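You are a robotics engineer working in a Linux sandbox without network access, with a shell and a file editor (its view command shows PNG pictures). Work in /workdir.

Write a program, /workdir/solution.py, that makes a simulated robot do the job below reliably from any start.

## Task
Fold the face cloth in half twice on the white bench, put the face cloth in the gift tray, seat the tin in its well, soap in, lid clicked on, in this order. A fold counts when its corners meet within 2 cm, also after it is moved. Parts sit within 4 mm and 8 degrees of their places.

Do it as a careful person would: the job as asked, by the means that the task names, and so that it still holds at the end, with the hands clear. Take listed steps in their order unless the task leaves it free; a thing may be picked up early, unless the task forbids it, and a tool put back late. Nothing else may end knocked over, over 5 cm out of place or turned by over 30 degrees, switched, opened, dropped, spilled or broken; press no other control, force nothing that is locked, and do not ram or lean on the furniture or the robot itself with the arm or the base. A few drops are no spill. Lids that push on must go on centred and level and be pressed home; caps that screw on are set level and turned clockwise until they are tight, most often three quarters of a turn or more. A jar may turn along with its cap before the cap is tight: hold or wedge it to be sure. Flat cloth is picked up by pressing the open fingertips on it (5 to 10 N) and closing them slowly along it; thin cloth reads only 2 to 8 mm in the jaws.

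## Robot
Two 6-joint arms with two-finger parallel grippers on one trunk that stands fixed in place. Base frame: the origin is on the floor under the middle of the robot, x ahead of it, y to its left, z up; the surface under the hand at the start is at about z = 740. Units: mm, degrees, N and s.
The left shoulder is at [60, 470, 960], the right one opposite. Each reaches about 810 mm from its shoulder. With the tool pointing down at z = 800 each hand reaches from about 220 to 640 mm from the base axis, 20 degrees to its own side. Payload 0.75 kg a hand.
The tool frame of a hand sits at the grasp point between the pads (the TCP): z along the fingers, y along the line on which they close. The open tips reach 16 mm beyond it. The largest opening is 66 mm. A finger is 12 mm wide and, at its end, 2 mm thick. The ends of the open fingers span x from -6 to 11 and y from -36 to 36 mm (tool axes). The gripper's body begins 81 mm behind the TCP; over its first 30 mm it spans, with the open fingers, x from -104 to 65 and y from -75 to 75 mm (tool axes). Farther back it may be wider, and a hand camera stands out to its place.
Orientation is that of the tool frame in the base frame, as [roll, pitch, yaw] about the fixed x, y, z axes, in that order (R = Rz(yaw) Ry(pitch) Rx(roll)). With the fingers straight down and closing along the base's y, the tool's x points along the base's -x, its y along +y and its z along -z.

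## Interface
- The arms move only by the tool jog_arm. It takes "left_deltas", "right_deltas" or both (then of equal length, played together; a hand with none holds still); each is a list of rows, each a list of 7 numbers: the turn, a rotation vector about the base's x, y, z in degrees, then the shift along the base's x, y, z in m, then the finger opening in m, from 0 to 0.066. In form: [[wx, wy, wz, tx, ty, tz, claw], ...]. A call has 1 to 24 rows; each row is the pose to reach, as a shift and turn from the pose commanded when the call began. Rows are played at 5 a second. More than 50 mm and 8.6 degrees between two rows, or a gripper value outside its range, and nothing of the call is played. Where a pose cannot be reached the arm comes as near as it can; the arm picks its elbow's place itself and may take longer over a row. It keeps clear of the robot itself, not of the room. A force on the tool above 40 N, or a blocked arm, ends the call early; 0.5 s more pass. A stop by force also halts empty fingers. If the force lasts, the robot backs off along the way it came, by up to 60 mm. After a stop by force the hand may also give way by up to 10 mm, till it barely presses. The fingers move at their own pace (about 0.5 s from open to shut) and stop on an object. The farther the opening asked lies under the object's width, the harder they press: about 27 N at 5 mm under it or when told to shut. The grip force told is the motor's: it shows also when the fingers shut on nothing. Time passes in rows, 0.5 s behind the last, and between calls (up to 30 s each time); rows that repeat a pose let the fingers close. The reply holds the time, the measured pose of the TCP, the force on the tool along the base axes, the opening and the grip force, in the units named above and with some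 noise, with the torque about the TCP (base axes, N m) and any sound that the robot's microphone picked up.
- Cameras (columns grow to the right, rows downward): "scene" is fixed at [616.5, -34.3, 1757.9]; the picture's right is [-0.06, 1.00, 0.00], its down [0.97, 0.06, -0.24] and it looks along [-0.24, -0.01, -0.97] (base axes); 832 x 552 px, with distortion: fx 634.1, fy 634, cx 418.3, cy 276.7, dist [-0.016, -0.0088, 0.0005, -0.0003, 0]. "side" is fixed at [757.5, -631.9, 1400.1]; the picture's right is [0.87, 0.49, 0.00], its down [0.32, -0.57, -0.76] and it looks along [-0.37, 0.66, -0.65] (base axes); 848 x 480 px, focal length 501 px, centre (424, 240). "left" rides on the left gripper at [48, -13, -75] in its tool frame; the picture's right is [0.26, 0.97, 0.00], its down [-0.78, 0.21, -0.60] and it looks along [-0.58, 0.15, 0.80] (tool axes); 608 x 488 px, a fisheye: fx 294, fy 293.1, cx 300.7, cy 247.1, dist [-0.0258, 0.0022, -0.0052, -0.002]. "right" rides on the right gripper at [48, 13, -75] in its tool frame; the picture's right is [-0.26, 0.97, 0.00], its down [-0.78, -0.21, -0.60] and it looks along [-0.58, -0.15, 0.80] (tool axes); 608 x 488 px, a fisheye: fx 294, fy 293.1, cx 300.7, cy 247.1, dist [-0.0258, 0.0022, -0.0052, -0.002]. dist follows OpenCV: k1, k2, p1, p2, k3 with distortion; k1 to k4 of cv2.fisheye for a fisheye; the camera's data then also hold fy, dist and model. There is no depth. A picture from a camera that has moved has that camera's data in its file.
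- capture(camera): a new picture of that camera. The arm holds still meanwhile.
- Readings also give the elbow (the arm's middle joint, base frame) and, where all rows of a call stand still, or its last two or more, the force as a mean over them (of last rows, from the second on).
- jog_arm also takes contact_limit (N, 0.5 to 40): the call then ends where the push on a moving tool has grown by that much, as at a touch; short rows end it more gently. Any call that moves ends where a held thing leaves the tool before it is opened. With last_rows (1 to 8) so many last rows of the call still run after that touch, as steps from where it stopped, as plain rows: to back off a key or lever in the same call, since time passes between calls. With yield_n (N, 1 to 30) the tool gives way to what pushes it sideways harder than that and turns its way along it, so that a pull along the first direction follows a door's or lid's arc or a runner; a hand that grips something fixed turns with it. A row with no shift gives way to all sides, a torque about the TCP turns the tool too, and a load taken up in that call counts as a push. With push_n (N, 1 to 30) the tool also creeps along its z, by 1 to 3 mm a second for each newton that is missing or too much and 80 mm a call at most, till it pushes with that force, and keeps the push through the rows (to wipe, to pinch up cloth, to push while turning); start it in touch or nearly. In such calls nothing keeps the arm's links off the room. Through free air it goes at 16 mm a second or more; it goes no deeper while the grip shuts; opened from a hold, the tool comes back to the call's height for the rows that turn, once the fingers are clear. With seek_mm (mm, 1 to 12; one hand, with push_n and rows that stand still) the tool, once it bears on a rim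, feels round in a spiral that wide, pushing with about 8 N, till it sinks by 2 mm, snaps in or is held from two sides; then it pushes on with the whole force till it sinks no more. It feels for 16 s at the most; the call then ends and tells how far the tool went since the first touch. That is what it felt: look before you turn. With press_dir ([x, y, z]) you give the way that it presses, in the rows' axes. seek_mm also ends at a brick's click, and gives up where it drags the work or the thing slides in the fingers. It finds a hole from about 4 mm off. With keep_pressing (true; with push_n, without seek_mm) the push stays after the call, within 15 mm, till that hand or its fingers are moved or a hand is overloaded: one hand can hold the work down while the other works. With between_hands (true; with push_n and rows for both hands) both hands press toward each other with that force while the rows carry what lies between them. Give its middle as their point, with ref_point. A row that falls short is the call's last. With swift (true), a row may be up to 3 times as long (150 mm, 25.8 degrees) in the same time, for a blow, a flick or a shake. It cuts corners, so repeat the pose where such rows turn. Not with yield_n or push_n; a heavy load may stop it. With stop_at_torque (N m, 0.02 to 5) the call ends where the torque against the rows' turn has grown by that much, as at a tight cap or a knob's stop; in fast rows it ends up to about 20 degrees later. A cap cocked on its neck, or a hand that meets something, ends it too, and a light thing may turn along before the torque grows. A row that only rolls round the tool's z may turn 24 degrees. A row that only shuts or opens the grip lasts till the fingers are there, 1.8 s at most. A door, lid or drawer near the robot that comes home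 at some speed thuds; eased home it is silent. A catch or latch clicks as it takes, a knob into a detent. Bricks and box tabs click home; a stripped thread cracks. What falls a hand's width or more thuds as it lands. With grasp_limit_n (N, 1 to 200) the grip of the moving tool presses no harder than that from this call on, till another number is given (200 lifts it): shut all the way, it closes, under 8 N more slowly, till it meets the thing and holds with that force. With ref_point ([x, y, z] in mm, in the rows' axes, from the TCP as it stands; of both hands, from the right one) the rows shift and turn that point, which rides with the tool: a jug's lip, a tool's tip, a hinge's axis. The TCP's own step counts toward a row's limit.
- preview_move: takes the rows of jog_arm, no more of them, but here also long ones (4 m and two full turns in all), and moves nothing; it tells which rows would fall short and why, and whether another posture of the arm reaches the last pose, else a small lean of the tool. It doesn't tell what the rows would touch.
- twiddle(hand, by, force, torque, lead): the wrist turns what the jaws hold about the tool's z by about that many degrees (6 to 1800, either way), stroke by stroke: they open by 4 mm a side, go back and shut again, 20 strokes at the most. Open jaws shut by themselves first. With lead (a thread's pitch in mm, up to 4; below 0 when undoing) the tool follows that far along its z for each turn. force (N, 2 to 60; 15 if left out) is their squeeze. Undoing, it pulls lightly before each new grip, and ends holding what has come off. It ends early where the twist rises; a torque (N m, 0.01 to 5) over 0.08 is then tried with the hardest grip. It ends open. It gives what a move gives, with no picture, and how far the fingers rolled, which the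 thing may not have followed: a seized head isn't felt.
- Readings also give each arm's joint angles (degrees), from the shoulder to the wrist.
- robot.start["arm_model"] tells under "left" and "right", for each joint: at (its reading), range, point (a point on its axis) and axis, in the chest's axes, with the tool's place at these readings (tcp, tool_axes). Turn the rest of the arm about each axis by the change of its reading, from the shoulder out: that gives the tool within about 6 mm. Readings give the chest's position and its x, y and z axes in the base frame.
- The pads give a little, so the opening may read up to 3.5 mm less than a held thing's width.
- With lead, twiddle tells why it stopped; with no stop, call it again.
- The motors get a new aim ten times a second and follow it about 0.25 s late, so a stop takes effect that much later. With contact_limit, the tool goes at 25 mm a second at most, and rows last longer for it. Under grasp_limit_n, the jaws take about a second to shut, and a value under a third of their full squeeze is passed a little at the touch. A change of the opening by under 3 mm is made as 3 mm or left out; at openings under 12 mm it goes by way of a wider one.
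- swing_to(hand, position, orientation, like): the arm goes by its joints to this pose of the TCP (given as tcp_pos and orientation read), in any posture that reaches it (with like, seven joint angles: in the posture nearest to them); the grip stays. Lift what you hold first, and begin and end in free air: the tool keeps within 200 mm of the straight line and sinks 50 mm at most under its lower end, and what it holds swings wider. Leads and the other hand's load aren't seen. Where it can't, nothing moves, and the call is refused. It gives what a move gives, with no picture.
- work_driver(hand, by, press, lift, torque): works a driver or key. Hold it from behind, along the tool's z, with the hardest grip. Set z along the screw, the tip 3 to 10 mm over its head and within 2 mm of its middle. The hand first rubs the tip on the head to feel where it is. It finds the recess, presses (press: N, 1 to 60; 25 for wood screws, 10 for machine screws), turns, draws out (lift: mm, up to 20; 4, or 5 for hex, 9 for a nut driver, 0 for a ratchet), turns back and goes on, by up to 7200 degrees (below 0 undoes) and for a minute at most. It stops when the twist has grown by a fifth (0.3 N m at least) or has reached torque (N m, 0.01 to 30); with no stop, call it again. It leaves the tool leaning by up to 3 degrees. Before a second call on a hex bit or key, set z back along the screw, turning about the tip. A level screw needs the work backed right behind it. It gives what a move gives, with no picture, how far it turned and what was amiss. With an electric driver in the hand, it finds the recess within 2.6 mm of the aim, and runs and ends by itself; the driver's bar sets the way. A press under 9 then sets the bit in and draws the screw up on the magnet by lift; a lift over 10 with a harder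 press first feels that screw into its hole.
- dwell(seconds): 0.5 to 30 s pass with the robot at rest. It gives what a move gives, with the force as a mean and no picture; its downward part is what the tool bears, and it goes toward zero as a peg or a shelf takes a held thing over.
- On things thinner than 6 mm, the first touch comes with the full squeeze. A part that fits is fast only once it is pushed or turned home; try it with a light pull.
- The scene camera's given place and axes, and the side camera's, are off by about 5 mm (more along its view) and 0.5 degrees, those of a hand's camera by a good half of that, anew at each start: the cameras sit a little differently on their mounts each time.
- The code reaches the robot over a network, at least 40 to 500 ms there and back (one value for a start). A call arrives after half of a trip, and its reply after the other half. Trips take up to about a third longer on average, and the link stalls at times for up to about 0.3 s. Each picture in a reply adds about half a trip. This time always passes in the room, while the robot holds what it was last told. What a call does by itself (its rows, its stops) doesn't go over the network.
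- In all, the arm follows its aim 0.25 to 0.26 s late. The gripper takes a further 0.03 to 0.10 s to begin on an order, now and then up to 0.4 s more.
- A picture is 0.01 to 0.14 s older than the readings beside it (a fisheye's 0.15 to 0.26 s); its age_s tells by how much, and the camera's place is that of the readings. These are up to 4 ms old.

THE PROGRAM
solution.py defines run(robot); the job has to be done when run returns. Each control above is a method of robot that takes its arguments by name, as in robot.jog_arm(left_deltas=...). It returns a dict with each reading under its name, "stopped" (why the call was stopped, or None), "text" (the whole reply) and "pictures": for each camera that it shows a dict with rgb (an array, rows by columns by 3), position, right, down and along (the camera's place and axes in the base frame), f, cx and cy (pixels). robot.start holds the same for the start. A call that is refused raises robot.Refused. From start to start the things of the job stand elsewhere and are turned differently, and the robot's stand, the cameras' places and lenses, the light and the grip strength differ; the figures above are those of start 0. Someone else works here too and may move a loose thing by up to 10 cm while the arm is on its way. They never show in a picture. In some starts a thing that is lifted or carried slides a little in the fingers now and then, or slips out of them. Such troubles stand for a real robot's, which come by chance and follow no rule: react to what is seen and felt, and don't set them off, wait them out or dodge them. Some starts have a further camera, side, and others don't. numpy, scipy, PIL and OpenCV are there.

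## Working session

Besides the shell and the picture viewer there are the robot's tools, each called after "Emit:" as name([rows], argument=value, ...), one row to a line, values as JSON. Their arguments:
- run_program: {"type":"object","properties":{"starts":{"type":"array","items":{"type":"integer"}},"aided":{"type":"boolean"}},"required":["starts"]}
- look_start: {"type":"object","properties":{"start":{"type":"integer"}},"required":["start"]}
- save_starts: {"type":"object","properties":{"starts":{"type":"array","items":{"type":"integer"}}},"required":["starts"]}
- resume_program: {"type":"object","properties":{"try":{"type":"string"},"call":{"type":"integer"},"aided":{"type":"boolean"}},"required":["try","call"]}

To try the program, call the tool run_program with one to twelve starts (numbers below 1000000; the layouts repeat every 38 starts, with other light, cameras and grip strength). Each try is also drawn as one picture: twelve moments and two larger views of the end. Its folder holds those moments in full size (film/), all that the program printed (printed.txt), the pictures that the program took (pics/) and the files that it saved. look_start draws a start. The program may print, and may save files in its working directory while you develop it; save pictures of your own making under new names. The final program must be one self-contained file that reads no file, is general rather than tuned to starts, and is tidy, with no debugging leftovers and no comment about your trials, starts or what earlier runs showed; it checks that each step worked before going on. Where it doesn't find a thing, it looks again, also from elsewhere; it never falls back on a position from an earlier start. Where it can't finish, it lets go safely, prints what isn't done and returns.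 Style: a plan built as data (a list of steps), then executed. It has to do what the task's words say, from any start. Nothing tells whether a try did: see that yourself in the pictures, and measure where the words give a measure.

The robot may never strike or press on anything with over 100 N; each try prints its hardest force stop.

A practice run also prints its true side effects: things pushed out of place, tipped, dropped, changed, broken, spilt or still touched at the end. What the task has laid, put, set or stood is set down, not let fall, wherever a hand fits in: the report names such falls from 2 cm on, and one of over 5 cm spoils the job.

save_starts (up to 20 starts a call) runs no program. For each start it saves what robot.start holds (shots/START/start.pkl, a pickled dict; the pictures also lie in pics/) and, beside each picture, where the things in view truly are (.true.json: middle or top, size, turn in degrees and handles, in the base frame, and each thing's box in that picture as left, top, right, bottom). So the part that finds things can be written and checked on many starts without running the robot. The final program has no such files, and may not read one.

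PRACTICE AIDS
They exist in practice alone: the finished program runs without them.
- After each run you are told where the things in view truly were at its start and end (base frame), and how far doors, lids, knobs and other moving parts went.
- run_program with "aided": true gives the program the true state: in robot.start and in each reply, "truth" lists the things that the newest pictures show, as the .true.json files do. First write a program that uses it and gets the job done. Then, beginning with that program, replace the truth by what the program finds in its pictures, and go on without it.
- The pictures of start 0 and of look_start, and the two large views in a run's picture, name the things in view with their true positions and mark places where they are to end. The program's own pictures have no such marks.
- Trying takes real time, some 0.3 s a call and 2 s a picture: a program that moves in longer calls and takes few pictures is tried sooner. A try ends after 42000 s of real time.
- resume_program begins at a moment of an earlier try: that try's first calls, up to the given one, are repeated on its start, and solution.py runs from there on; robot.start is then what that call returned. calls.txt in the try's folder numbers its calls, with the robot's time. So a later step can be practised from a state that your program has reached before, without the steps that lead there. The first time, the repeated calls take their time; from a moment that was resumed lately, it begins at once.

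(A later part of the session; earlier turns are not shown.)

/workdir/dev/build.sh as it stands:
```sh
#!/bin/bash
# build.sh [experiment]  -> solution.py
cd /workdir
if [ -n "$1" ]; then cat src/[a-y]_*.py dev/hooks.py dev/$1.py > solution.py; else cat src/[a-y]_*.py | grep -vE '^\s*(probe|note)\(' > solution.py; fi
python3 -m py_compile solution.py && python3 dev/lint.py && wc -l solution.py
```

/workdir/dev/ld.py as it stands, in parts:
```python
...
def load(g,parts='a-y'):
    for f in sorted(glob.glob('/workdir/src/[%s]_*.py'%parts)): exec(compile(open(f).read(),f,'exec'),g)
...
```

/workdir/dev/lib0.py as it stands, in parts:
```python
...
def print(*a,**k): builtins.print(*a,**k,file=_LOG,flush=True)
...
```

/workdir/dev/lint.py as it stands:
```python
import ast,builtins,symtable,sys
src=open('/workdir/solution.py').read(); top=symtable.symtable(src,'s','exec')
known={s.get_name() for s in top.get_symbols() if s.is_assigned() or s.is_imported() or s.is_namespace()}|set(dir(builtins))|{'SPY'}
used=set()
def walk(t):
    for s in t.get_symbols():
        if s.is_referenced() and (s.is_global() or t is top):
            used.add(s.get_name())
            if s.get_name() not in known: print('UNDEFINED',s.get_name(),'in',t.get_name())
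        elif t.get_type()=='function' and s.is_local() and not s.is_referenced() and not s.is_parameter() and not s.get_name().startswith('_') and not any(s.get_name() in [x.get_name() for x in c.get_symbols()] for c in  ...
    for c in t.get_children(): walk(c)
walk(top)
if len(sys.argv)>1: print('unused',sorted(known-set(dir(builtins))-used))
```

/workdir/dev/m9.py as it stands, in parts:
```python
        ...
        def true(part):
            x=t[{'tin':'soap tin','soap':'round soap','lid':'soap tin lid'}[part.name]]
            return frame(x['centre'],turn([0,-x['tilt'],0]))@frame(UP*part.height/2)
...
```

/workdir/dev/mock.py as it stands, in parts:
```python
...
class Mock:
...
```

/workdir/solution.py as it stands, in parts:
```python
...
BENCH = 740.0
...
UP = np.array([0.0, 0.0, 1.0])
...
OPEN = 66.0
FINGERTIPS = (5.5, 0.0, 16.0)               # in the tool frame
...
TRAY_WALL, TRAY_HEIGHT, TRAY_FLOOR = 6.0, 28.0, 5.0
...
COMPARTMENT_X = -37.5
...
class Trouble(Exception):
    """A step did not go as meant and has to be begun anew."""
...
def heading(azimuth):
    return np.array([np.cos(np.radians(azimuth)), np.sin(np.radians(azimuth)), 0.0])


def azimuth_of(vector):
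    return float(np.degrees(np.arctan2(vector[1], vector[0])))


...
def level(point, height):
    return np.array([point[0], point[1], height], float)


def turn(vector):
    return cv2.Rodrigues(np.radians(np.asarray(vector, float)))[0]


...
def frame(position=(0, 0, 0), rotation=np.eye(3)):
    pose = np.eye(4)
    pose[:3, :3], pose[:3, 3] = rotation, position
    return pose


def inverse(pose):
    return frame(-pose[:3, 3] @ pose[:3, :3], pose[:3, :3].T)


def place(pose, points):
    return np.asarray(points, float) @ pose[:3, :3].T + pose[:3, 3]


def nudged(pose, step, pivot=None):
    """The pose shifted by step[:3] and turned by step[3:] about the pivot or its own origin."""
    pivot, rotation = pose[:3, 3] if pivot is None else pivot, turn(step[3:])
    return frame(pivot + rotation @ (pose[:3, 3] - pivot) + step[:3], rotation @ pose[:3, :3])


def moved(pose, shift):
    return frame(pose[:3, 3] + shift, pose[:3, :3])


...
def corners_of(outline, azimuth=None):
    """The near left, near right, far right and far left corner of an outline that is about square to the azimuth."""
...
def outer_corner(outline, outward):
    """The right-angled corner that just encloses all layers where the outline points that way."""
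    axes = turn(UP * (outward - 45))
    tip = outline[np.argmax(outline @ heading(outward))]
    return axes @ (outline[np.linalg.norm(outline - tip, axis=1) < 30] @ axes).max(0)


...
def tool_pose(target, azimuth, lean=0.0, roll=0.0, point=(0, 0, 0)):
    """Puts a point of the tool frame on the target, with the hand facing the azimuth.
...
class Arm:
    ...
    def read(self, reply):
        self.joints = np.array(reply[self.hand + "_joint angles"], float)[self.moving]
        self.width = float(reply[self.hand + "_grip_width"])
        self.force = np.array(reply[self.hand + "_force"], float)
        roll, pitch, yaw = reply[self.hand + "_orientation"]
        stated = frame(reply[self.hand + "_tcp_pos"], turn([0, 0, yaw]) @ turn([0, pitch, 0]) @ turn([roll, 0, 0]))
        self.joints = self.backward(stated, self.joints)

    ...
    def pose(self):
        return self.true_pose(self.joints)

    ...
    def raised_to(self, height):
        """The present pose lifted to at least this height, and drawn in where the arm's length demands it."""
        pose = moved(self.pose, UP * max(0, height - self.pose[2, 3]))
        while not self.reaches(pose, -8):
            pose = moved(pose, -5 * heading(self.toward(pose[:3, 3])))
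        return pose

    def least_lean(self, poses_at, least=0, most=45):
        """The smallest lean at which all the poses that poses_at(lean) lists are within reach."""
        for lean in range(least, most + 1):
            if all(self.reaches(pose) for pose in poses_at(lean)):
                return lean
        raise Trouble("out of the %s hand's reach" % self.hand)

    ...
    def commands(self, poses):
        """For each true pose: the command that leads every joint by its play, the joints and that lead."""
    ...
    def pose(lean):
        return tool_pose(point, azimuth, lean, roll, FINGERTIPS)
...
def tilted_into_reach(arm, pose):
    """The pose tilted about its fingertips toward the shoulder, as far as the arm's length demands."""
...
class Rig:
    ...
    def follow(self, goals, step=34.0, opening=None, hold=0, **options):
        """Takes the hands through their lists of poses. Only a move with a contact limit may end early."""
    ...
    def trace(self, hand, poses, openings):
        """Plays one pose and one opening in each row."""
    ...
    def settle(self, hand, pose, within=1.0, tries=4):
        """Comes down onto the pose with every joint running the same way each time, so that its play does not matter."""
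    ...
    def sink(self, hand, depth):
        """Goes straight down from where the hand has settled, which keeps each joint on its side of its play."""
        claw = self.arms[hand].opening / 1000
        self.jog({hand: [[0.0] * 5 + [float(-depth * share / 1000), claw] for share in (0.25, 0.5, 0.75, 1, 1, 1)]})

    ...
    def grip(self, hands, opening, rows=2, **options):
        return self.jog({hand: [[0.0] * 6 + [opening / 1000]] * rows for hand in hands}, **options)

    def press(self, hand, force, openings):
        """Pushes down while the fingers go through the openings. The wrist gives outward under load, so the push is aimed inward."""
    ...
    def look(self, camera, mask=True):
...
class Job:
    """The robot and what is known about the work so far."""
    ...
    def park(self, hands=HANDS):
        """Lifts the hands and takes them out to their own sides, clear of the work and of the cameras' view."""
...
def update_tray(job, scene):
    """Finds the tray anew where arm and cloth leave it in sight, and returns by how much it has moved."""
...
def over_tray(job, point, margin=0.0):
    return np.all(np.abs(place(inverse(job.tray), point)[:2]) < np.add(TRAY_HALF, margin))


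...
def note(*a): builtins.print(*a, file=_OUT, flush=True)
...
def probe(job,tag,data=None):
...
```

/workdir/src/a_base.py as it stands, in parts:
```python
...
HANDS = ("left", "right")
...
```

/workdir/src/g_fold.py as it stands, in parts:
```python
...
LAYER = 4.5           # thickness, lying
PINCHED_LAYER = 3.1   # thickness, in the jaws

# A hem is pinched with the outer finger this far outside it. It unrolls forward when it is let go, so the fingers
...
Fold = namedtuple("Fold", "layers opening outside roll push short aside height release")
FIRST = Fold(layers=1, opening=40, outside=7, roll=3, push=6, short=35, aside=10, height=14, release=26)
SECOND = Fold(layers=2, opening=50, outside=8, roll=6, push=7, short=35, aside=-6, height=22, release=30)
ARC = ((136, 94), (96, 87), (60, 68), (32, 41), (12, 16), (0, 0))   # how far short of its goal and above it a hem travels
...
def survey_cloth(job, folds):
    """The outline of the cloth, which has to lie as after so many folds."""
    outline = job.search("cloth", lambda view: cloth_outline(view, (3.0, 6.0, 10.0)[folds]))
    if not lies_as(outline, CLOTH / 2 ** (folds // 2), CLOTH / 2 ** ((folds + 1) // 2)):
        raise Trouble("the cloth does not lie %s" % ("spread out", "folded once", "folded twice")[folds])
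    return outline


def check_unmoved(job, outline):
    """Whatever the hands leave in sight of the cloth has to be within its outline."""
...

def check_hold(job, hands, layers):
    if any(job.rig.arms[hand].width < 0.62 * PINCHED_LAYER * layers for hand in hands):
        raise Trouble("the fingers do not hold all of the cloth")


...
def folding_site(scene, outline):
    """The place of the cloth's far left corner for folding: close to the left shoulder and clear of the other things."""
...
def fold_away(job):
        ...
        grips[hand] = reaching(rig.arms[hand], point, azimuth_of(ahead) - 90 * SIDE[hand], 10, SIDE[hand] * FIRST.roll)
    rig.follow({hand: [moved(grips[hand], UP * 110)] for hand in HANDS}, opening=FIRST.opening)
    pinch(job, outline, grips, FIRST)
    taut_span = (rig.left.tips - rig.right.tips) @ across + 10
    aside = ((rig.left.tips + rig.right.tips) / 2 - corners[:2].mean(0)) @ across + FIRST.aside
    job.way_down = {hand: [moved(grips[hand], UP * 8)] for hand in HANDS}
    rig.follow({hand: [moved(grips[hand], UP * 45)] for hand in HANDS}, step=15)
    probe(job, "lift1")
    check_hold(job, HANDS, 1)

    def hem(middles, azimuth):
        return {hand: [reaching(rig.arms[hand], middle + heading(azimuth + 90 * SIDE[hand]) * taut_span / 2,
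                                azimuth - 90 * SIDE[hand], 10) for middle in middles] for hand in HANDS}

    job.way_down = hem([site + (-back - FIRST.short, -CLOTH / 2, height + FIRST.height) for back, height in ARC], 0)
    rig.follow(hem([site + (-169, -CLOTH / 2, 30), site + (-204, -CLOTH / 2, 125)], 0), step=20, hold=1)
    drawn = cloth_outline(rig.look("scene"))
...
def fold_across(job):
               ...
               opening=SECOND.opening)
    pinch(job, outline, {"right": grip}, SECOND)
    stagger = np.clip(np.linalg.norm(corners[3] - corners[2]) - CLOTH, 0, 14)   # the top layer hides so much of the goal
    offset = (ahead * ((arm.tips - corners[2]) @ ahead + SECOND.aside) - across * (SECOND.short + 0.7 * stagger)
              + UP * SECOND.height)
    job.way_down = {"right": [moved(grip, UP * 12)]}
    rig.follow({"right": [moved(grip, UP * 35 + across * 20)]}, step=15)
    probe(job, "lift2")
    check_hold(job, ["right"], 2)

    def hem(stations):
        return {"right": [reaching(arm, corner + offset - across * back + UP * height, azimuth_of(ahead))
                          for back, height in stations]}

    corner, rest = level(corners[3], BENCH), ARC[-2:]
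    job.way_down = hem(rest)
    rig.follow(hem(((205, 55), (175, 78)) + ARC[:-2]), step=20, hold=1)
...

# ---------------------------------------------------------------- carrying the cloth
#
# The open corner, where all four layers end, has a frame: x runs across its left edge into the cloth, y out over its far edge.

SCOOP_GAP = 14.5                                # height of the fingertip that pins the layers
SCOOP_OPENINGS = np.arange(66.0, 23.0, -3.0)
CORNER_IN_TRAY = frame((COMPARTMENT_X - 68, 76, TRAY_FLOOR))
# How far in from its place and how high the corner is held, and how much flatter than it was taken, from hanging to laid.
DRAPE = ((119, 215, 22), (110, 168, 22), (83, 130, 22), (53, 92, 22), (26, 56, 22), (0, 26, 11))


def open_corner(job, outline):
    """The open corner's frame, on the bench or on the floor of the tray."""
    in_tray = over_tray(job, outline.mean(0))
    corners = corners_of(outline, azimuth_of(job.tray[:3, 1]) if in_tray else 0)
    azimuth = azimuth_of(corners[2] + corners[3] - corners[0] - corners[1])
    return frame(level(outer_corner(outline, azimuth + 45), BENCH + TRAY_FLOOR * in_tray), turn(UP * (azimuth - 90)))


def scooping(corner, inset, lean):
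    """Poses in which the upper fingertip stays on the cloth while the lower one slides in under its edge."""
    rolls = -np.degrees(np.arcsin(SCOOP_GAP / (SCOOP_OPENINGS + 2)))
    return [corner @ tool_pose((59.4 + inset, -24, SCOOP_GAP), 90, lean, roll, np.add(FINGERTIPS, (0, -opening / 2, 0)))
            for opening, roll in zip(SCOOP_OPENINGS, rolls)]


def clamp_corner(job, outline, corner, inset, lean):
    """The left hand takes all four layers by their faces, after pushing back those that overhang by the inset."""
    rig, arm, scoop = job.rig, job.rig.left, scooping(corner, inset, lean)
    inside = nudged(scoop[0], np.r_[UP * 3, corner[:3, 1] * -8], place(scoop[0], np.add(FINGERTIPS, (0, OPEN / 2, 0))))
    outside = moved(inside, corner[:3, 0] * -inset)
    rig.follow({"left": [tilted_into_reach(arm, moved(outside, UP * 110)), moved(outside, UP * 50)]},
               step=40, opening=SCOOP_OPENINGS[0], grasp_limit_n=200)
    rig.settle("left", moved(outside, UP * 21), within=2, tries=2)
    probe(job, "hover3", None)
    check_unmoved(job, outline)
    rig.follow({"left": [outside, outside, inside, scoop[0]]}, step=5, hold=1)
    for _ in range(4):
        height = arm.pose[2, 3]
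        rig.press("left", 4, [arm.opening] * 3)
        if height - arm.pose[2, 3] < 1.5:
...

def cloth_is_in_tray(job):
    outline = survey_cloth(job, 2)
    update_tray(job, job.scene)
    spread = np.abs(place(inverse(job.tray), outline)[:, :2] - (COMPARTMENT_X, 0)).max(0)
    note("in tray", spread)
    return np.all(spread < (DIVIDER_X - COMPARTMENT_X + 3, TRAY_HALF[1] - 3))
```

```bash
cd /workdir; cat dev/m11.py; cat dev/t68.py; cat dev/t88.py
```

```text
import sys,json,traceback; sys.path.insert(0,'/workdir/dev'); from mock import *
import os; os.chdir('/tmp')
G={}; exec(open('/workdir/solution.py').read(),G); globals().update({k:v for k,v in G.items() if k[0]!='_'})
G['probe']=G['note']=lambda *a,**k:None; G['check_hold']=G['check_unmoved']=lambda *a:None
def rect(c,w,h,az=0):
    P=[c+heading(az)*a*w/2+heading(az+90)*b*h/2 for a,b in((-1,1),(-1,-1),(1,-1),(1,1),(-1,1))]
    return np.vstack([np.linspace(p,q,int(np.linalg.norm(q-p)),endpoint=False) for p,q in zip(P,P[1:])])
for n in map(int,sys.argv[1:]) if sys.argv[1:] else range(38):
    m=Mock(G,n); job=Job(m)
    try:
        job.park(); job.scene=job.rig.look('scene'); job.tray=find_tray(job.scene,[15,15,8,.5,.5,5]).pose; job.tray=frame(level(job.tray[:3,3],740),turn(UP*azimuth_of(job.tray[:3,0])))
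        T=json.load(open('/workdir/shots/%d/pics/000_scene.true.json'%n))['things']
        pts=np.vstack([np.array(t['centre'])-[0,28,0] for t in T if 'centre' in t and t['name'] in('soap tin','soap tin lid','round soap')]+[np.array(t['centre'])-[0,135,0] for t in T if 'centre' in t and t['name']=='tin board']+[place(job.tray,(151,-111,0))])
        G['clutter']=lambda v:np.repeat(pts,5,0)
        C=np.array([t for t in T if t['name']=='face cloth'][0]['own_corners'],float); o0=rect(C.mean(0),303,303,(azimuth_of(C[1]-C[0])+45)%90-45)
        s=frame(folding_site(job.scene,o0)); far,ll=s[:2,3]
        o1=rect(place(s,(-76,-151,3)),152,302); o2=rect(place(s,(-66,-88,3)),152,152); o3=rect(place(job.tray,(COMPARTMENT_X,0,10)),152,152,azimuth_of(job.tray[:3,0])+90)
        G['cloth_end']=lambda *a:0
        for f,o,o_ in((fold_away,o0,o1),(fold_across,o1,o1),(carry_cloth,o2,o2),(carry_cloth,o3,o3)):
            G['cloth_outline']=lambda v,h=3:o_; G['survey_cloth']=lambda job,n,o=o:(job.park(),o)[1]; f(job); assert not job.way_down
        for v in job.overviews(): pass
        print('%d:%d,%d'%(n,far,ll),m.worst[:1] or '',end=' ')
    except Exception: print('\n',n,[l.strip()[17:60] for l in traceback.format_exc().split("\n") if "line" in l][1:4],traceback.format_exc().split('\n')[-2])
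from ld import *
load(globals())
I=lambda a:' '.join('%3d'%round(x) for x in np.ravel(a))
keys=sys.argv[2].split(',') if len(sys.argv)>2 else []; rows=[]
for run in sorted(glob.glob('runs/%s_*'%sys.argv[1]),key=lambda r:int(r.split('start')[1])):
    st=run.split('start')[1]
    R=Replay(run[5:]); pr=R.d['extra'].get('probe',[]); idx=[i for i,p in enumerate(pr) if p[0]=='fold2']+[len(pr)]
    for cyc,(i,j) in enumerate(zip(idx,idx[1:])):
        Q=pr[j-1][7]; K=None; g={}
        for p in pr[i:j]:
            if p[5] is not None: K=p[5]
            w=p[4]['left']; g.setdefault(p[0],(place(inverse(K),p[2]),place(inverse(K)@p[8]['left'],[(3.5,w/2+2,16),(3.5,-w/2,16)]),w))
        if 'carried' not in g: continue
        a,b=g['fold2'][0],g['carried'][0]; sp=lambda c:np.linalg.norm(c[:,None,:2]-c[:,:2],axis=2).max()
        d=(b-b[2])-(a-a[2]); o=[3,0,1]
        rows.append((I([Q[k] for k in keys]),'%3s.%d'%(st,cyc),I([g[t][1][0,2] for t in('touch3','down3','open3')]),I([g['pinch3'][2],g['down3'][2]]),I((a-a[2])[o,:2]),I(d[o,0]),I(d[o,1]),I(b[:,:2].mean(0)),I(b[[3,0,1,2],2]),I([sp(a),sp(b)])))
print(keys,'|st|lo z touch,down,open|w|before c3 c0 c1 (xy rel c2)|dx 3 0 1|dy 3 0 1|mean|z|spread')
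for r in sorted(rows): print(*r,sep='|')
from ld import *
load(globals())
I=lambda a:' '.join('%5.1f'%x for x in np.ravel(a))
tags=['fold2','touch3','under3','pinch3','lift3','hang3','down3','open3','carried']; A=[];L=[]
for r in sys.argv[1:]:
  for run in sorted(glob.glob('runs/%s_*'%r),key=lambda r:int(r.split('start')[1])):
    R=Replay(run[5:]); pr=R.d['extra'].get('probe',[]); g={}; K=None
    for p in pr:
        if p[0] in tags and p[5] is not None: K=p[5]
        if p[0] in tags and p[0] not in g:
            w=p[4]['left']; T=inverse(K)@p[8]['left']
            g[p[0]]=(place(inverse(K),p[2]),place(T,FINGERTIPS),w,place(inverse(p[8]['left']),p[2]))
    if all(t in g for t in tags): A.append([g[t][0] for t in tags]); L.append(([g[t][1] for t in tags],[g[t][2] for t in tags],[g[t][3] for t in tags]))
A=np.array(A); print(len(A)); tips=np.array([l[0] for l in L]); W=np.array([l[1] for l in L]); TL=np.array([l[2] for l in L])
np.savez('/tmp/carry.npz',A=A,tips=tips,W=W,TL=TL)
for i,t in enumerate(tags):
    rel=A[:,i]-tips[:,i,None]*(2<=i<=7)*[1,1,0]
    print('%-8s'%t,'tips',I(np.median(tips[:,i],0)),'sd',I(tips[:,i].std(0)),'w %.1f'%np.median(W[:,i]))
    for k in(3,0,1,2): print('     c%d'%k,I(np.median(rel[:,k],0)),' sd',I(rel[:,k].std(0)),' | vs c2 delta',I(((A[:,i,k]-A[:,i,2])-(A[:,0,k]-A[:,0,2])).mean(0)[:2]),'sd',I(((A[:,i,k]-A[:,i,2])-(A[:,0,k]-A[:,0,2])).std(0)[:2]),'| tool',I(np.median(TL[:,i,k],0)))
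```

```bash
cd /workdir; cat dev/t89.py; cat dev/mock.py; cp src/g_fold.py dev/g_fold_045.py
```

```text
import sys,json; sys.path.insert(0,'/workdir/dev'); from mock import *
import os; os.chdir('/tmp')
G={}; exec(open('/workdir/solution.py').read(),G); globals().update({k:v for k,v in G.items() if k[0]!='_'})
out={}
for n in range(38):
    m=Mock(G,n); job=Job(m); job.park(); arm=job.rig.left
    t=[t for t in json.load(open('/workdir/shots/%d/pics/000_scene.true.json'%n))['things'] if t['name']=='gift tray' and 'centre' in t][0]
    T=frame(level(t['centre'],740),turn(UP*t['yaw']))
    for name,D in(('near-left',frame((COMPARTMENT_X-70,-70,5),turn(UP*45))),('far-left',frame((COMPARTMENT_X-70,70,5),turn(UP*-45)))):
      for e in (56,68,80):
        DD=T@D; raw=[moved(blade(DD,40,z,e,10,0),DD[:3,:3]@heading(9)*b) for b,z in P['drape']]+[blade(DD,x,z,e,66,0) for x,z in((15,10),(-18,50))]
        try: path=[tilted_into_reach(arm,p) for p in raw]
        except Trouble: path=raw
        J=np.array([e[1] for e in arm.commands(path)])
        out.setdefault((name,e),[]).append((np.abs(J[:,4]).min(),J[:,4].max(),max(np.linalg.norm(step_between(a,b)[3:]) for a,b in zip(raw,path)),np.linalg.norm(step_between(raw[6],path[6])[3:]),np.abs(J[:,3]).max(),np.abs(J[:,5]).max()))
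for k,v in out.items():
    v=np.array(v); print(k,'minJ5',np.sort(v[:,0])[[0,2,5,10,19,37]].round(),'maxJ5',v[:,1].max().round(),'tilt at down',np.sort(v[:,3])[[0,10,19,28,35,37]].round(),'J4',v[:,4].max().round(),'J6',v[:,5].max().round())
"""Kinematic stand-in: follows commands exactly; pictures are those of the start."""
import pickle, numpy as np, copy
class Refused(Exception): pass
class Mock:
    Refused=Refused; least=5
    def __init__(s,G,n):
        s.G=G; s.start=pickle.load(open('/workdir/shots/%d/start.pkl'%n,'rb')); s.arms={h:G['Arm'](h,s.start) for h in G['HANDS']}
        s.state=dict(s.start); s.time=0; s.worst=[]; s.calls=0
    def jog_arm(s,**k):
        G=s.G; s.calls+=1
        for h,a in s.arms.items():
            rows=k.get(h+'_deltas')
            if rows is None: continue
            assert 1<=len(rows)<=24
            p0=a.forward(a.joints)[0]; last=p0
            for r in rows:
                p=G['nudged'](p0,np.r_[np.array(r[3:6])*1000,r[:3]]); g=G['step_between'](last,p); last=p
                if np.linalg.norm(g[:3])>50 or np.linalg.norm(g[3:])>8.6 or not 0<=r[6]<=0.066: raise Refused('row too long')
                a.joints=a.backward(p,a.joints); e=np.linalg.norm(G['step_between'](a.forward(a.joints)[0],p))
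                out=np.maximum(a.limits[:,0]-a.joints,a.joints-a.limits[:,1])
                if e>1 or out.max()>-2 or abs(a.joints[4])<14: s.worst.append((s.calls,h,round(e),int(out.argmax()),round(out.max()),round(a.joints[4]),p[:3,3].round().tolist()))
            p=a.forward(a.joints)[0]; R=p[:3,:3]; q=np.zeros(7); q[a.moving]=a.joints
            s.state.update({h+'_joint angles':q,h+'_tcp_pos':p[:3,3],h+'_grip_width':max(rows[-1][6]*1000,s.least),h+'_force':[0,0,10.],
              h+'_orientation':np.degrees([np.arctan2(R[2,1],R[2,2]),-np.arcsin(R[2,0]),np.arctan2(R[1,0],R[0,0])])})
            n=len(rows)
        s.time+=n/5+.5; return {**s.state,'time':s.time,'stopped':None,'pictures':{},'text':''}
    def capture(s,camera):
        G=s.G; pic=dict(s.start['pictures'][camera])
        if camera in s.arms:
            a=s.arms[camera]; p=a.forward(a.joints)[0]@a.stated_mount; pic.update(position=p[:3,3],right=p[:3,0],down=p[:3,1],along=p[:3,2])
        return {'pictures':{camera:pic},'stopped':None}
```

```bash
cd /workdir; python3 - <<'EOF'
s=open('src/g_fold.py').read()
a=s.index('# ---------------------------------------------------------------- carrying the cloth'); b=s.index('def cloth_is_in_tray')
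new='''# ---------------------------------------------------------------- carrying the cloth
#
# The open corner, where all four layers end, has a frame: it lies at the tip of the lowest layer, with x along the diagonal.

PIN = (54.0, 0.0, 14.5)                         # where the upper fingertip pins the layers
SCOOP_OPENINGS = np.arange(66.0, 23.0, -3.0)
GRIP_DEPTH, GRIP_WIDTH = 41.0, 10.0             # how far the lower fingertip gets under the corner, and what the jaws then hold
PICKING_SLOPE, LAYING_SLOPE = 56.0, 66.0        # of the fingers
CORNER_IN_TRAY = frame((COMPARTMENT_X - 85, -53, TRAY_FLOOR), turn(UP * 32))
DRAPE = ((119, 215), (110, 168), (83, 130), (53, 92), (26, 56), (9, 30), (0, 16))   # inward and upward, from hanging to laid


def open_corner(job, outline):
    """The open corner's frame, on the bench or on the floor of the tray, and by how much other layers may overhang it."""
    in_tray = over_tray(job, outline.mean(0))
    corners = corners_of(outline, azimuth_of(job.tray[:3, 1]) + 90 if in_tray else 0)
    inward = azimuth_of(corners[2] + corners[3] - corners[0] - corners[1]) - 135
    outer = frame(level(outer_corner(outline, inward + 180), BENCH + TRAY_FLOOR * in_tray), turn(UP * inward))
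    seen = place(inverse(outer), job.bottom_corner)[:2]
    tip = 0.75 * seen + (2.5, 0) if np.linalg.norm(seen) < 25 else np.array([5.0, 4.0])
    return outer @ frame((max(tip[0], 0), 0.6 * tip[1], 0)), max(tip[0], 0)


def scooping(corner, lean):
    """Poses in which the upper fingertip stays on the cloth while the lower one slides in under the corner."""
    rolls = -np.degrees(np.arcsin(PIN[2] / (SCOOP_OPENINGS + 2)))
    return [corner @ tool_pose(PIN, 90, lean, roll, np.add(FINGERTIPS, (0, -opening / 2, 0)))
            for opening, roll in zip(SCOOP_OPENINGS, rolls)]


def lower_tip_at(corner, point, lean, slope, opening):
    return corner @ tool_pose(point, 90, lean, slope - 90, np.add(FINGERTIPS, (0, opening / 2, 0)))


def clamp_corner(job, outline, corner, overhang, lean):
    """The left hand takes all four layers by their faces, after pushing back those that overhang too far."""
    rig, arm, scoop = job.rig, job.rig.left, scooping(corner, lean)
    inside = nudged(scoop[0], np.r_[UP * 3, corner[:3, 1] * -8], place(scoop[0], np.add(FINGERTIPS, (0, OPEN / 2, 0))))
    outside = moved(inside, corner[:3, 0] * -max(PIN[0] + overhang + 8 - OPEN, 0))
    rig.follow({"left": [tilted_into_reach(arm, moved(outside, UP * 110)), moved(outside, UP * 50)]},
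               step=40, opening=SCOOP_OPENINGS[0], grasp_limit_n=200)
    rig.settle("left", moved(outside, UP * 21), within=2, tries=2)
    probe(job, "hover3", None)
    check_unmoved(job, outline)
    rig.follow({"left": [outside, outside, inside, scoop[0]]}, step=5, hold=1)
    for _ in range(4):
        height = arm.pose[2, 3]
        rig.press("left", 4, [arm.opening] * 3)
        if height - arm.pose[2, 3] < 1.5:
            break
    probe(job, "touch3", None)
    rig.trace("left", [moved(pose, UP * (arm.pose[2, 3] - scoop[0][2, 3])) for pose in scoop], SCOOP_OPENINGS)
    probe(job, "under3", None)
    rig.grip(["left"], 0, 3)
    probe(job, "pinch3", None)


def draping(arm, corner, lean, slope):
    """The poses that let the hanging cloth down and draw it out, until its open corner is above this frame."""
    return [tilted_into_reach(arm, lower_tip_at(corner, (GRIP_DEPTH, 0, height) + heading(5) * inward, lean, slope, GRIP_WIDTH))
            for inward, height in DRAPE]


def lay_corner(job, corner, lean):
    """Lets the hanging cloth down, and slips the lower finger out from under it while the jaws open."""
    rig, arm = job.rig, job.rig.left
    path = draping(arm, corner, lean, LAYING_SLOPE)
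    job.way_down = {"left": path[-1:]}
    rig.follow({"left": path[1:]}, step=15, hold=1)
    for _ in range(3):
        if arm.pose[2, 3] - path[-1][2, 3] > 4:
            rig.sink("left", min(arm.pose[2, 3] - path[-1][2, 3], 10))
    probe(job, "down3", corner)
    job.way_down, corner = {}, moved(corner, level(arm.pose[:3, 3] - path[-1][:3, 3], 0))

    def slipping(depth, height, opening=OPEN):
        return tilted_into_reach(arm, lower_tip_at(corner, (depth, 0, height), lean, LAYING_SLOPE, opening))

    widths = np.linspace(GRIP_WIDTH, OPEN, 8)
    rig.trace("left", list(map(slipping, np.linspace(GRIP_DEPTH, 16, 8), np.linspace(16, 10.5, 8), widths)), [0, *widths[1:]])
    probe(job, "open3", corner)
    rig.follow({"left": [slipping(0, 12.5), slipping(-12, 25), slipping(-18, 50), slipping(-18, 120)]}, step=8)
    probe(job, "carried", corner)


def carry_cloth(job):
    """Lifts the folded cloth by its open corner and lays it into the tray's compartment."""
    rig, arm = job.rig, job.rig.left
    outline = survey_cloth(job, 2)
    update_tray(job, job.scene)
    corner, overhang = open_corner(job, outline)
    probe(job, "fold2", corner)
    lean = arm.least_lean(lambda lean: [moved(scooping(corner, lean)[end], UP * 30) for end in (0, -1)])
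    note("lean", lean, "overhang", overhang)
    clamp_corner(job, outline, corner, overhang, lean)
    way_back = draping(arm, corner, lean, PICKING_SLOPE)
    job.way_down = {"left": way_back[-1:]}
    rig.follow({"left": way_back[-3:-2]}, step=15, hold=1)
    probe(job, "lift3", corner)
    check_hold(job, ["left"], 3.4)
    job.way_down = {"left": way_back}
    rig.follow({"left": way_back[-4::-1]}, step=18, hold=3)
    probe(job, "hang3", corner)
    for _ in range(4):
        corner = job.tray @ CORNER_IN_TRAY
        above = draping(arm, corner, lean, LAYING_SLOPE)[0]
        rig.follow({"left": [arm.raised_to(above[2, 3]), above]}, step=22, hold=2)
        if update_tray(job, rig.look("scene")) < 8:
            return lay_corner(job, corner, lean)
    raise Trouble("the tray does not stay in place")


'''
s=s[:a]+new+s[b:]
open('src/g_fold.py','w').write(s)
EOF
cat > dev/t92.py <<'EOF'
import sys,json; sys.path.insert(0,'/workdir/dev'); from mock import *
import os; os.chdir('/tmp')
G={}; exec(open('/workdir/solution.py').read(),G); globals().update({k:v for k,v in G.items() if k[0]!='_'})
G['probe']=G['note']=lambda *a,**k:None
for n in range(38):
    m=Mock(G,n); job=Job(m); job.park(); arm=job.rig.left; job.scene=job.rig.look('scene')
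    T=json.load(open('/workdir/shots/%d/pics/000_scene.true.json'%n))['things']
    t=[t for t in T if t['name']=='gift tray' and 'centre' in t][0]; tray=frame(level(t['centre'],740),turn(UP*t['yaw']))
    pts=np.vstack([np.array(t['centre'])-[0,28,0] for t in T if 'centre' in t and t['name'] in('soap tin','soap tin lid','round soap')]+[np.array(t['centre'])-[0,135,0] for t in T if 'centre' in t and t['name']=='tin board']+[place(tray,(151,-111,0))])
    G['clutter']=lambda v:np.repeat(pts,5,0)
    C=np.array([t for t in T if t['name']=='face cloth'][0]['own_corners'],float)
    site=folding_site(job.scene,C); D=frame(site+(8,-14,0),turn(UP*-135))
    lean=arm.least_lean(lambda lean: [moved(scooping(D, lean)[end], UP * 30) for end in (0, -1)])
    out=[]
    for l in (lean,0):
      for e in (56,61,66):
        DD=tray@CORNER_IN_TRAY; path=draping(arm,DD,l,e)+[tilted_into_reach(arm,lower_tip_at(DD,(x,0,z),l,e,66)) for x,z in((16,10),(-18,50))]
        J=np.array([c[1] for c in arm.commands(draping(arm,D,lean,56)[::-1]+path)])[7:]
        out.append('%3d/%3d'%(J[:,4].min(),J[6,4]))
      out.append('|')
    print('%2d'%n,site[:2].round(),tray[:2,3].round(),'%4d'%t['yaw'],'lean %2d'%lean,*out)
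EOF
dev/build.sh && python3 dev/t92.py
```

```text
1689 solution.py
 0 [425.  22.] [569. 210.]  -95 lean  4  29/ 29  29/ 29  32/ 32 |  34/ 34  35/ 35  37/ 37 |
 1 [425. -42.] [532. 169.]  -90 lean 18  -5/ -5   1/  1   9/  9 |  24/ 24  25/ 25  28/ 28 |
 2 [425.  50.] [557. 300.]  -95 lean  0  40/ 40  39/ 39  39/ 39 |  40/ 40  39/ 39  39/ 39 |
 3 [425.  22.] [575. 197.] -105 lean  4  39/ 39  39/ 39  40/ 40 |  44/ 44  45/ 45  47/ 47 |
 4 [426.  50.] [564. 311.]  -90 lean  0  36/ 36  36/ 36  37/ 37 |  36/ 36  36/ 36  37/ 37 |
 5 [474.  50.] [623. 290.]  -88 lean  9  25/ 25  26/ 26  28/ 28 |  38/ 38  39/ 39  42/ 42 |
 6 [430.  10.] [577. 199.]  -94 lean  7  24/ 24  25/ 25  28/ 28 |  34/ 34  35/ 35  38/ 38 |
 7 [436. -18.] [564. 191.]  -99 lean 14  17/ 17  17/ 17  19/ 19 |  37/ 37  38/ 38  40/ 40 |
 8 [436. -18.] [569. 191.]  -83 lean 14   3/  3   6/  6  14/ 14 |  22/ 22  24/ 24  28/ 28 |
 9 [425.  50.] [519. 318.]  -91 lean  0  35/ 35  33/ 33  33/ 33 |  35/ 35  33/ 33  33/ 33 |
10 [432.   6.] [573. 202.]  -90 lean  9  17/ 17  18/ 18  22/ 22 |  30/ 30  31/ 31  34/ 34 |
11 [426.   2.] [558. 207.]  -86 lean  8  14/ 14  15/ 15  19/ 19 |  25/ 25  26/ 26  29/ 29 |
12 [425.  50.] [580. 259.]  -96 lean  0  40/ 40  40/ 40  41/ 41 |  40/ 40  40/ 40  41/ 41 |
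13 [425.  50.] [534. 308.]  -96 lean  0  39/ 39  38/ 38  38/ 38 |  39/ 39  38/ 38  38/ 38 |
14 [474.  84.] [623. 292.]  -83 lean  3  29/ 29  30/ 30  33/ 33 |  33/ 33  35/ 35  38/ 38 |
15 [425.  50.] [575. 211.]  -85 lean  0  26/ 26  27/ 27  31/ 31 |  26/ 26  27/ 27  31/ 31 |
16 [426.  22.] [572. 195.] -102 lean  4  35/ 35  36/ 36  37/ 37 |  41/ 41  42/ 42  43/ 43 |
17 [425. -42.] [530. 156.]  -90 lean 18  -5/ -5   2/  2  10/ 10 |  23/ 23  24/ 24  28/ 28 |
18 [488.  50.] [634. 289.]  -85 lean 12  19/ 19  20/ 20  24/ 24 |  36/ 36  38/ 38  41/ 41 |
19 [426.  -2.] [550. 207.]  -92 lean  9  18/ 18  17/ 17  20/ 20 |  30/ 30  30/ 30  33/ 33 |
20 [425.  34.] [584. 192.]  -74 lean  2  12/ 12  16/ 16  23/ 23 |  15/ 15  19/ 19  24/ 24 |
21 [425.  50.] [573. 342.] -105 lean  0  54/ 54  52/ 52  52/ 52 |  54/ 54  52/ 52  52/ 52 |
22 [434.  50.] [555. 247.]  -95 lean  1  34/ 34  34/ 34  35/ 35 |  36/ 36  36/ 36  37/ 37 |
23 [430.  14.] [546. 213.]  -90 lean  7  19/ 19  18/ 18  21/ 21 |  28/ 28  28/ 28  31/ 31 |
24 [428.  38.] [544. 242.]  -87 lean  2  25/ 25  24/ 24  26/ 26 |  27/ 27  27/ 27  29/ 29 |
25 [425.   6.] [561. 201.]  -92 lean  7  21/ 21  21/ 21  24/ 24 |  30/ 30  31/ 31  34/ 34 |
26 [425.  50.] [567. 288.]  -91 lean  0  36/ 36  36/ 36  37/ 37 |  36/ 36  36/ 36  37/ 37 |
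27 [425.  22.] [538. 220.]  -89 lean  4  22/ 22  21/ 21  24/ 24 |  27/ 27  27/ 27  29/ 29 |
28 [436.  50.] [561. 247.]  -97 lean  1  37/ 37  36/ 36  38/ 38 |  38/ 38  38/ 38  39/ 39 |
29 [428.  -6.] [566. 204.]  -98 lean 10  23/ 23  23/ 23  25/ 25 |  37/ 37  37/ 37  39/ 39 |
30 [425.  50.] [491. 359.]  -89 lean  0  36/ 36  33/ 33  32/ 32 |  36/ 36  33/ 33  32/ 32 |
31 [425.  50.] [516. 243.]  -93 lean  0  31/ 31  30/ 30  31/ 31 |  31/ 31  30/ 30  31/ 31 |
32 [436.  50.] [587. 315.]  -91 lean  1  38/ 38  38/ 38  39/ 39 |  40/ 40  39/ 39  41/ 41 |
33 [425.  50.] [564. 294.]  -86 lean  0  32/ 32  31/ 31  33/ 33 |  32/ 32  31/ 31  33/ 33 |
34 [425.  10.] [557. 209.]  -95 lean  7  24/ 24  24/ 24  26/ 26 |  33/ 33  34/ 34  36/ 36 |
35 [478.  34.] [605. 247.]  -92 lean 12  20/ 20  21/ 21  23/ 23 |  37/ 37  39/ 39  41/ 41 |
36 [434.  14.] [560. 221.]  -88 lean  7  18/ 18  19/ 19  22/ 22 |  28/ 28  29/ 29  31/ 31 |
37 [440. -58.] [571. 144.]  -97 lean 24  -3/ -3   4/  4  11/ 11 |  33/ 33  35/ 35  39/ 39 |
```

```bash
cd /workdir; python3 - <<'EOF'
s=open('src/g_fold.py').read()
s=s.replace("PICKING_SLOPE, LAYING_SLOPE = 56.0, 66.0 ","PICKING_SLOPE, LAYING_SLOPE = 56.0, 60.0 ")
s=s.replace("""    probe(job, "hang3", corner)
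    for _ in range(4):""","""    probe(job, "hang3", corner)
    lean /= 2   # which keeps the wrist from stretching straight over the tray
    for _ in range(4):""")
s=s.replace("push=6, short=35, aside=10,","push=6, short=35, aside=8.5,").replace("push=7, short=35, aside=-6,","push=7, short=43, aside=-3.5,")
s=s.replace("""def check_hold(job, hands, layers):
    if any(job.rig.arms[hand].width < 0.62 * PINCHED_LAYER * layers for hand in hands):""","""def check_hold(job, hands, least_width):
    if any(job.rig.arms[hand].width < least_width for hand in hands):""")
s=s.replace("check_hold(job, HANDS, 1)","check_hold(job, HANDS, 1.9)").replace('check_hold(job, ["right"], 2)','check_hold(job, ["right"], 3.8)').replace('check_hold(job, ["left"], 3.4)','check_hold(job, ["left"], 6.5)')
s=s.replace("PINCHED_LAYER = 3.1   # thickness, in the jaws\n","")
open('src/g_fold.py','w').write(s)
m=open('dev/m11.py').read()
m=m.replace("azimuth_of(job.tray[:3,0])+90)","azimuth_of(job.tray[:3,0])+90)")
open('dev/m11.py','w').write(m)
EOF
grep -n PINCHED src/*; dev/build.sh && python3 dev/m11.py; echo; dev/build.sh x23
```

```text
1689 solution.py
0:425,22  1:425,-42 [(52, 'left', 0, 1, -38, 14, [495.0, 255.0, 769.0])] 2:425,50  3:425,22  4:426,50  5:474,50  6:430,6  7:436,-18  8:436,14 [(61, 'left', 0, 1, -37, 12, [529.0, 270.0, 780.0])] 9:425,50  10:432,6  11:426,10  12:425,50  13:425,50  14:474,86  15:425,50 [(61, 'left', 0, 1, -38, 13, [523.0, 291.0, 776.0])] 16:426,22  17:425,-38 [(61, 'left', 0, 1, -38, 13, [494.0, 254.0, 770.0])] 18:488,50  19:426,-2  20:425,34 [(61, 'left', 0, 1, -39, 13, [514.0, 273.0, 780.0])] 21:425,50  22:434,50  23:430,14  24:428,30  25:425,6  26:425,50  27:425,10  28:436,50  29:428,-6  30:425,50  31:425,50  32:436,50  33:425,50  34:425,10  35:478,34  36:434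,14  37:440,-58  
1799 solution.py
```

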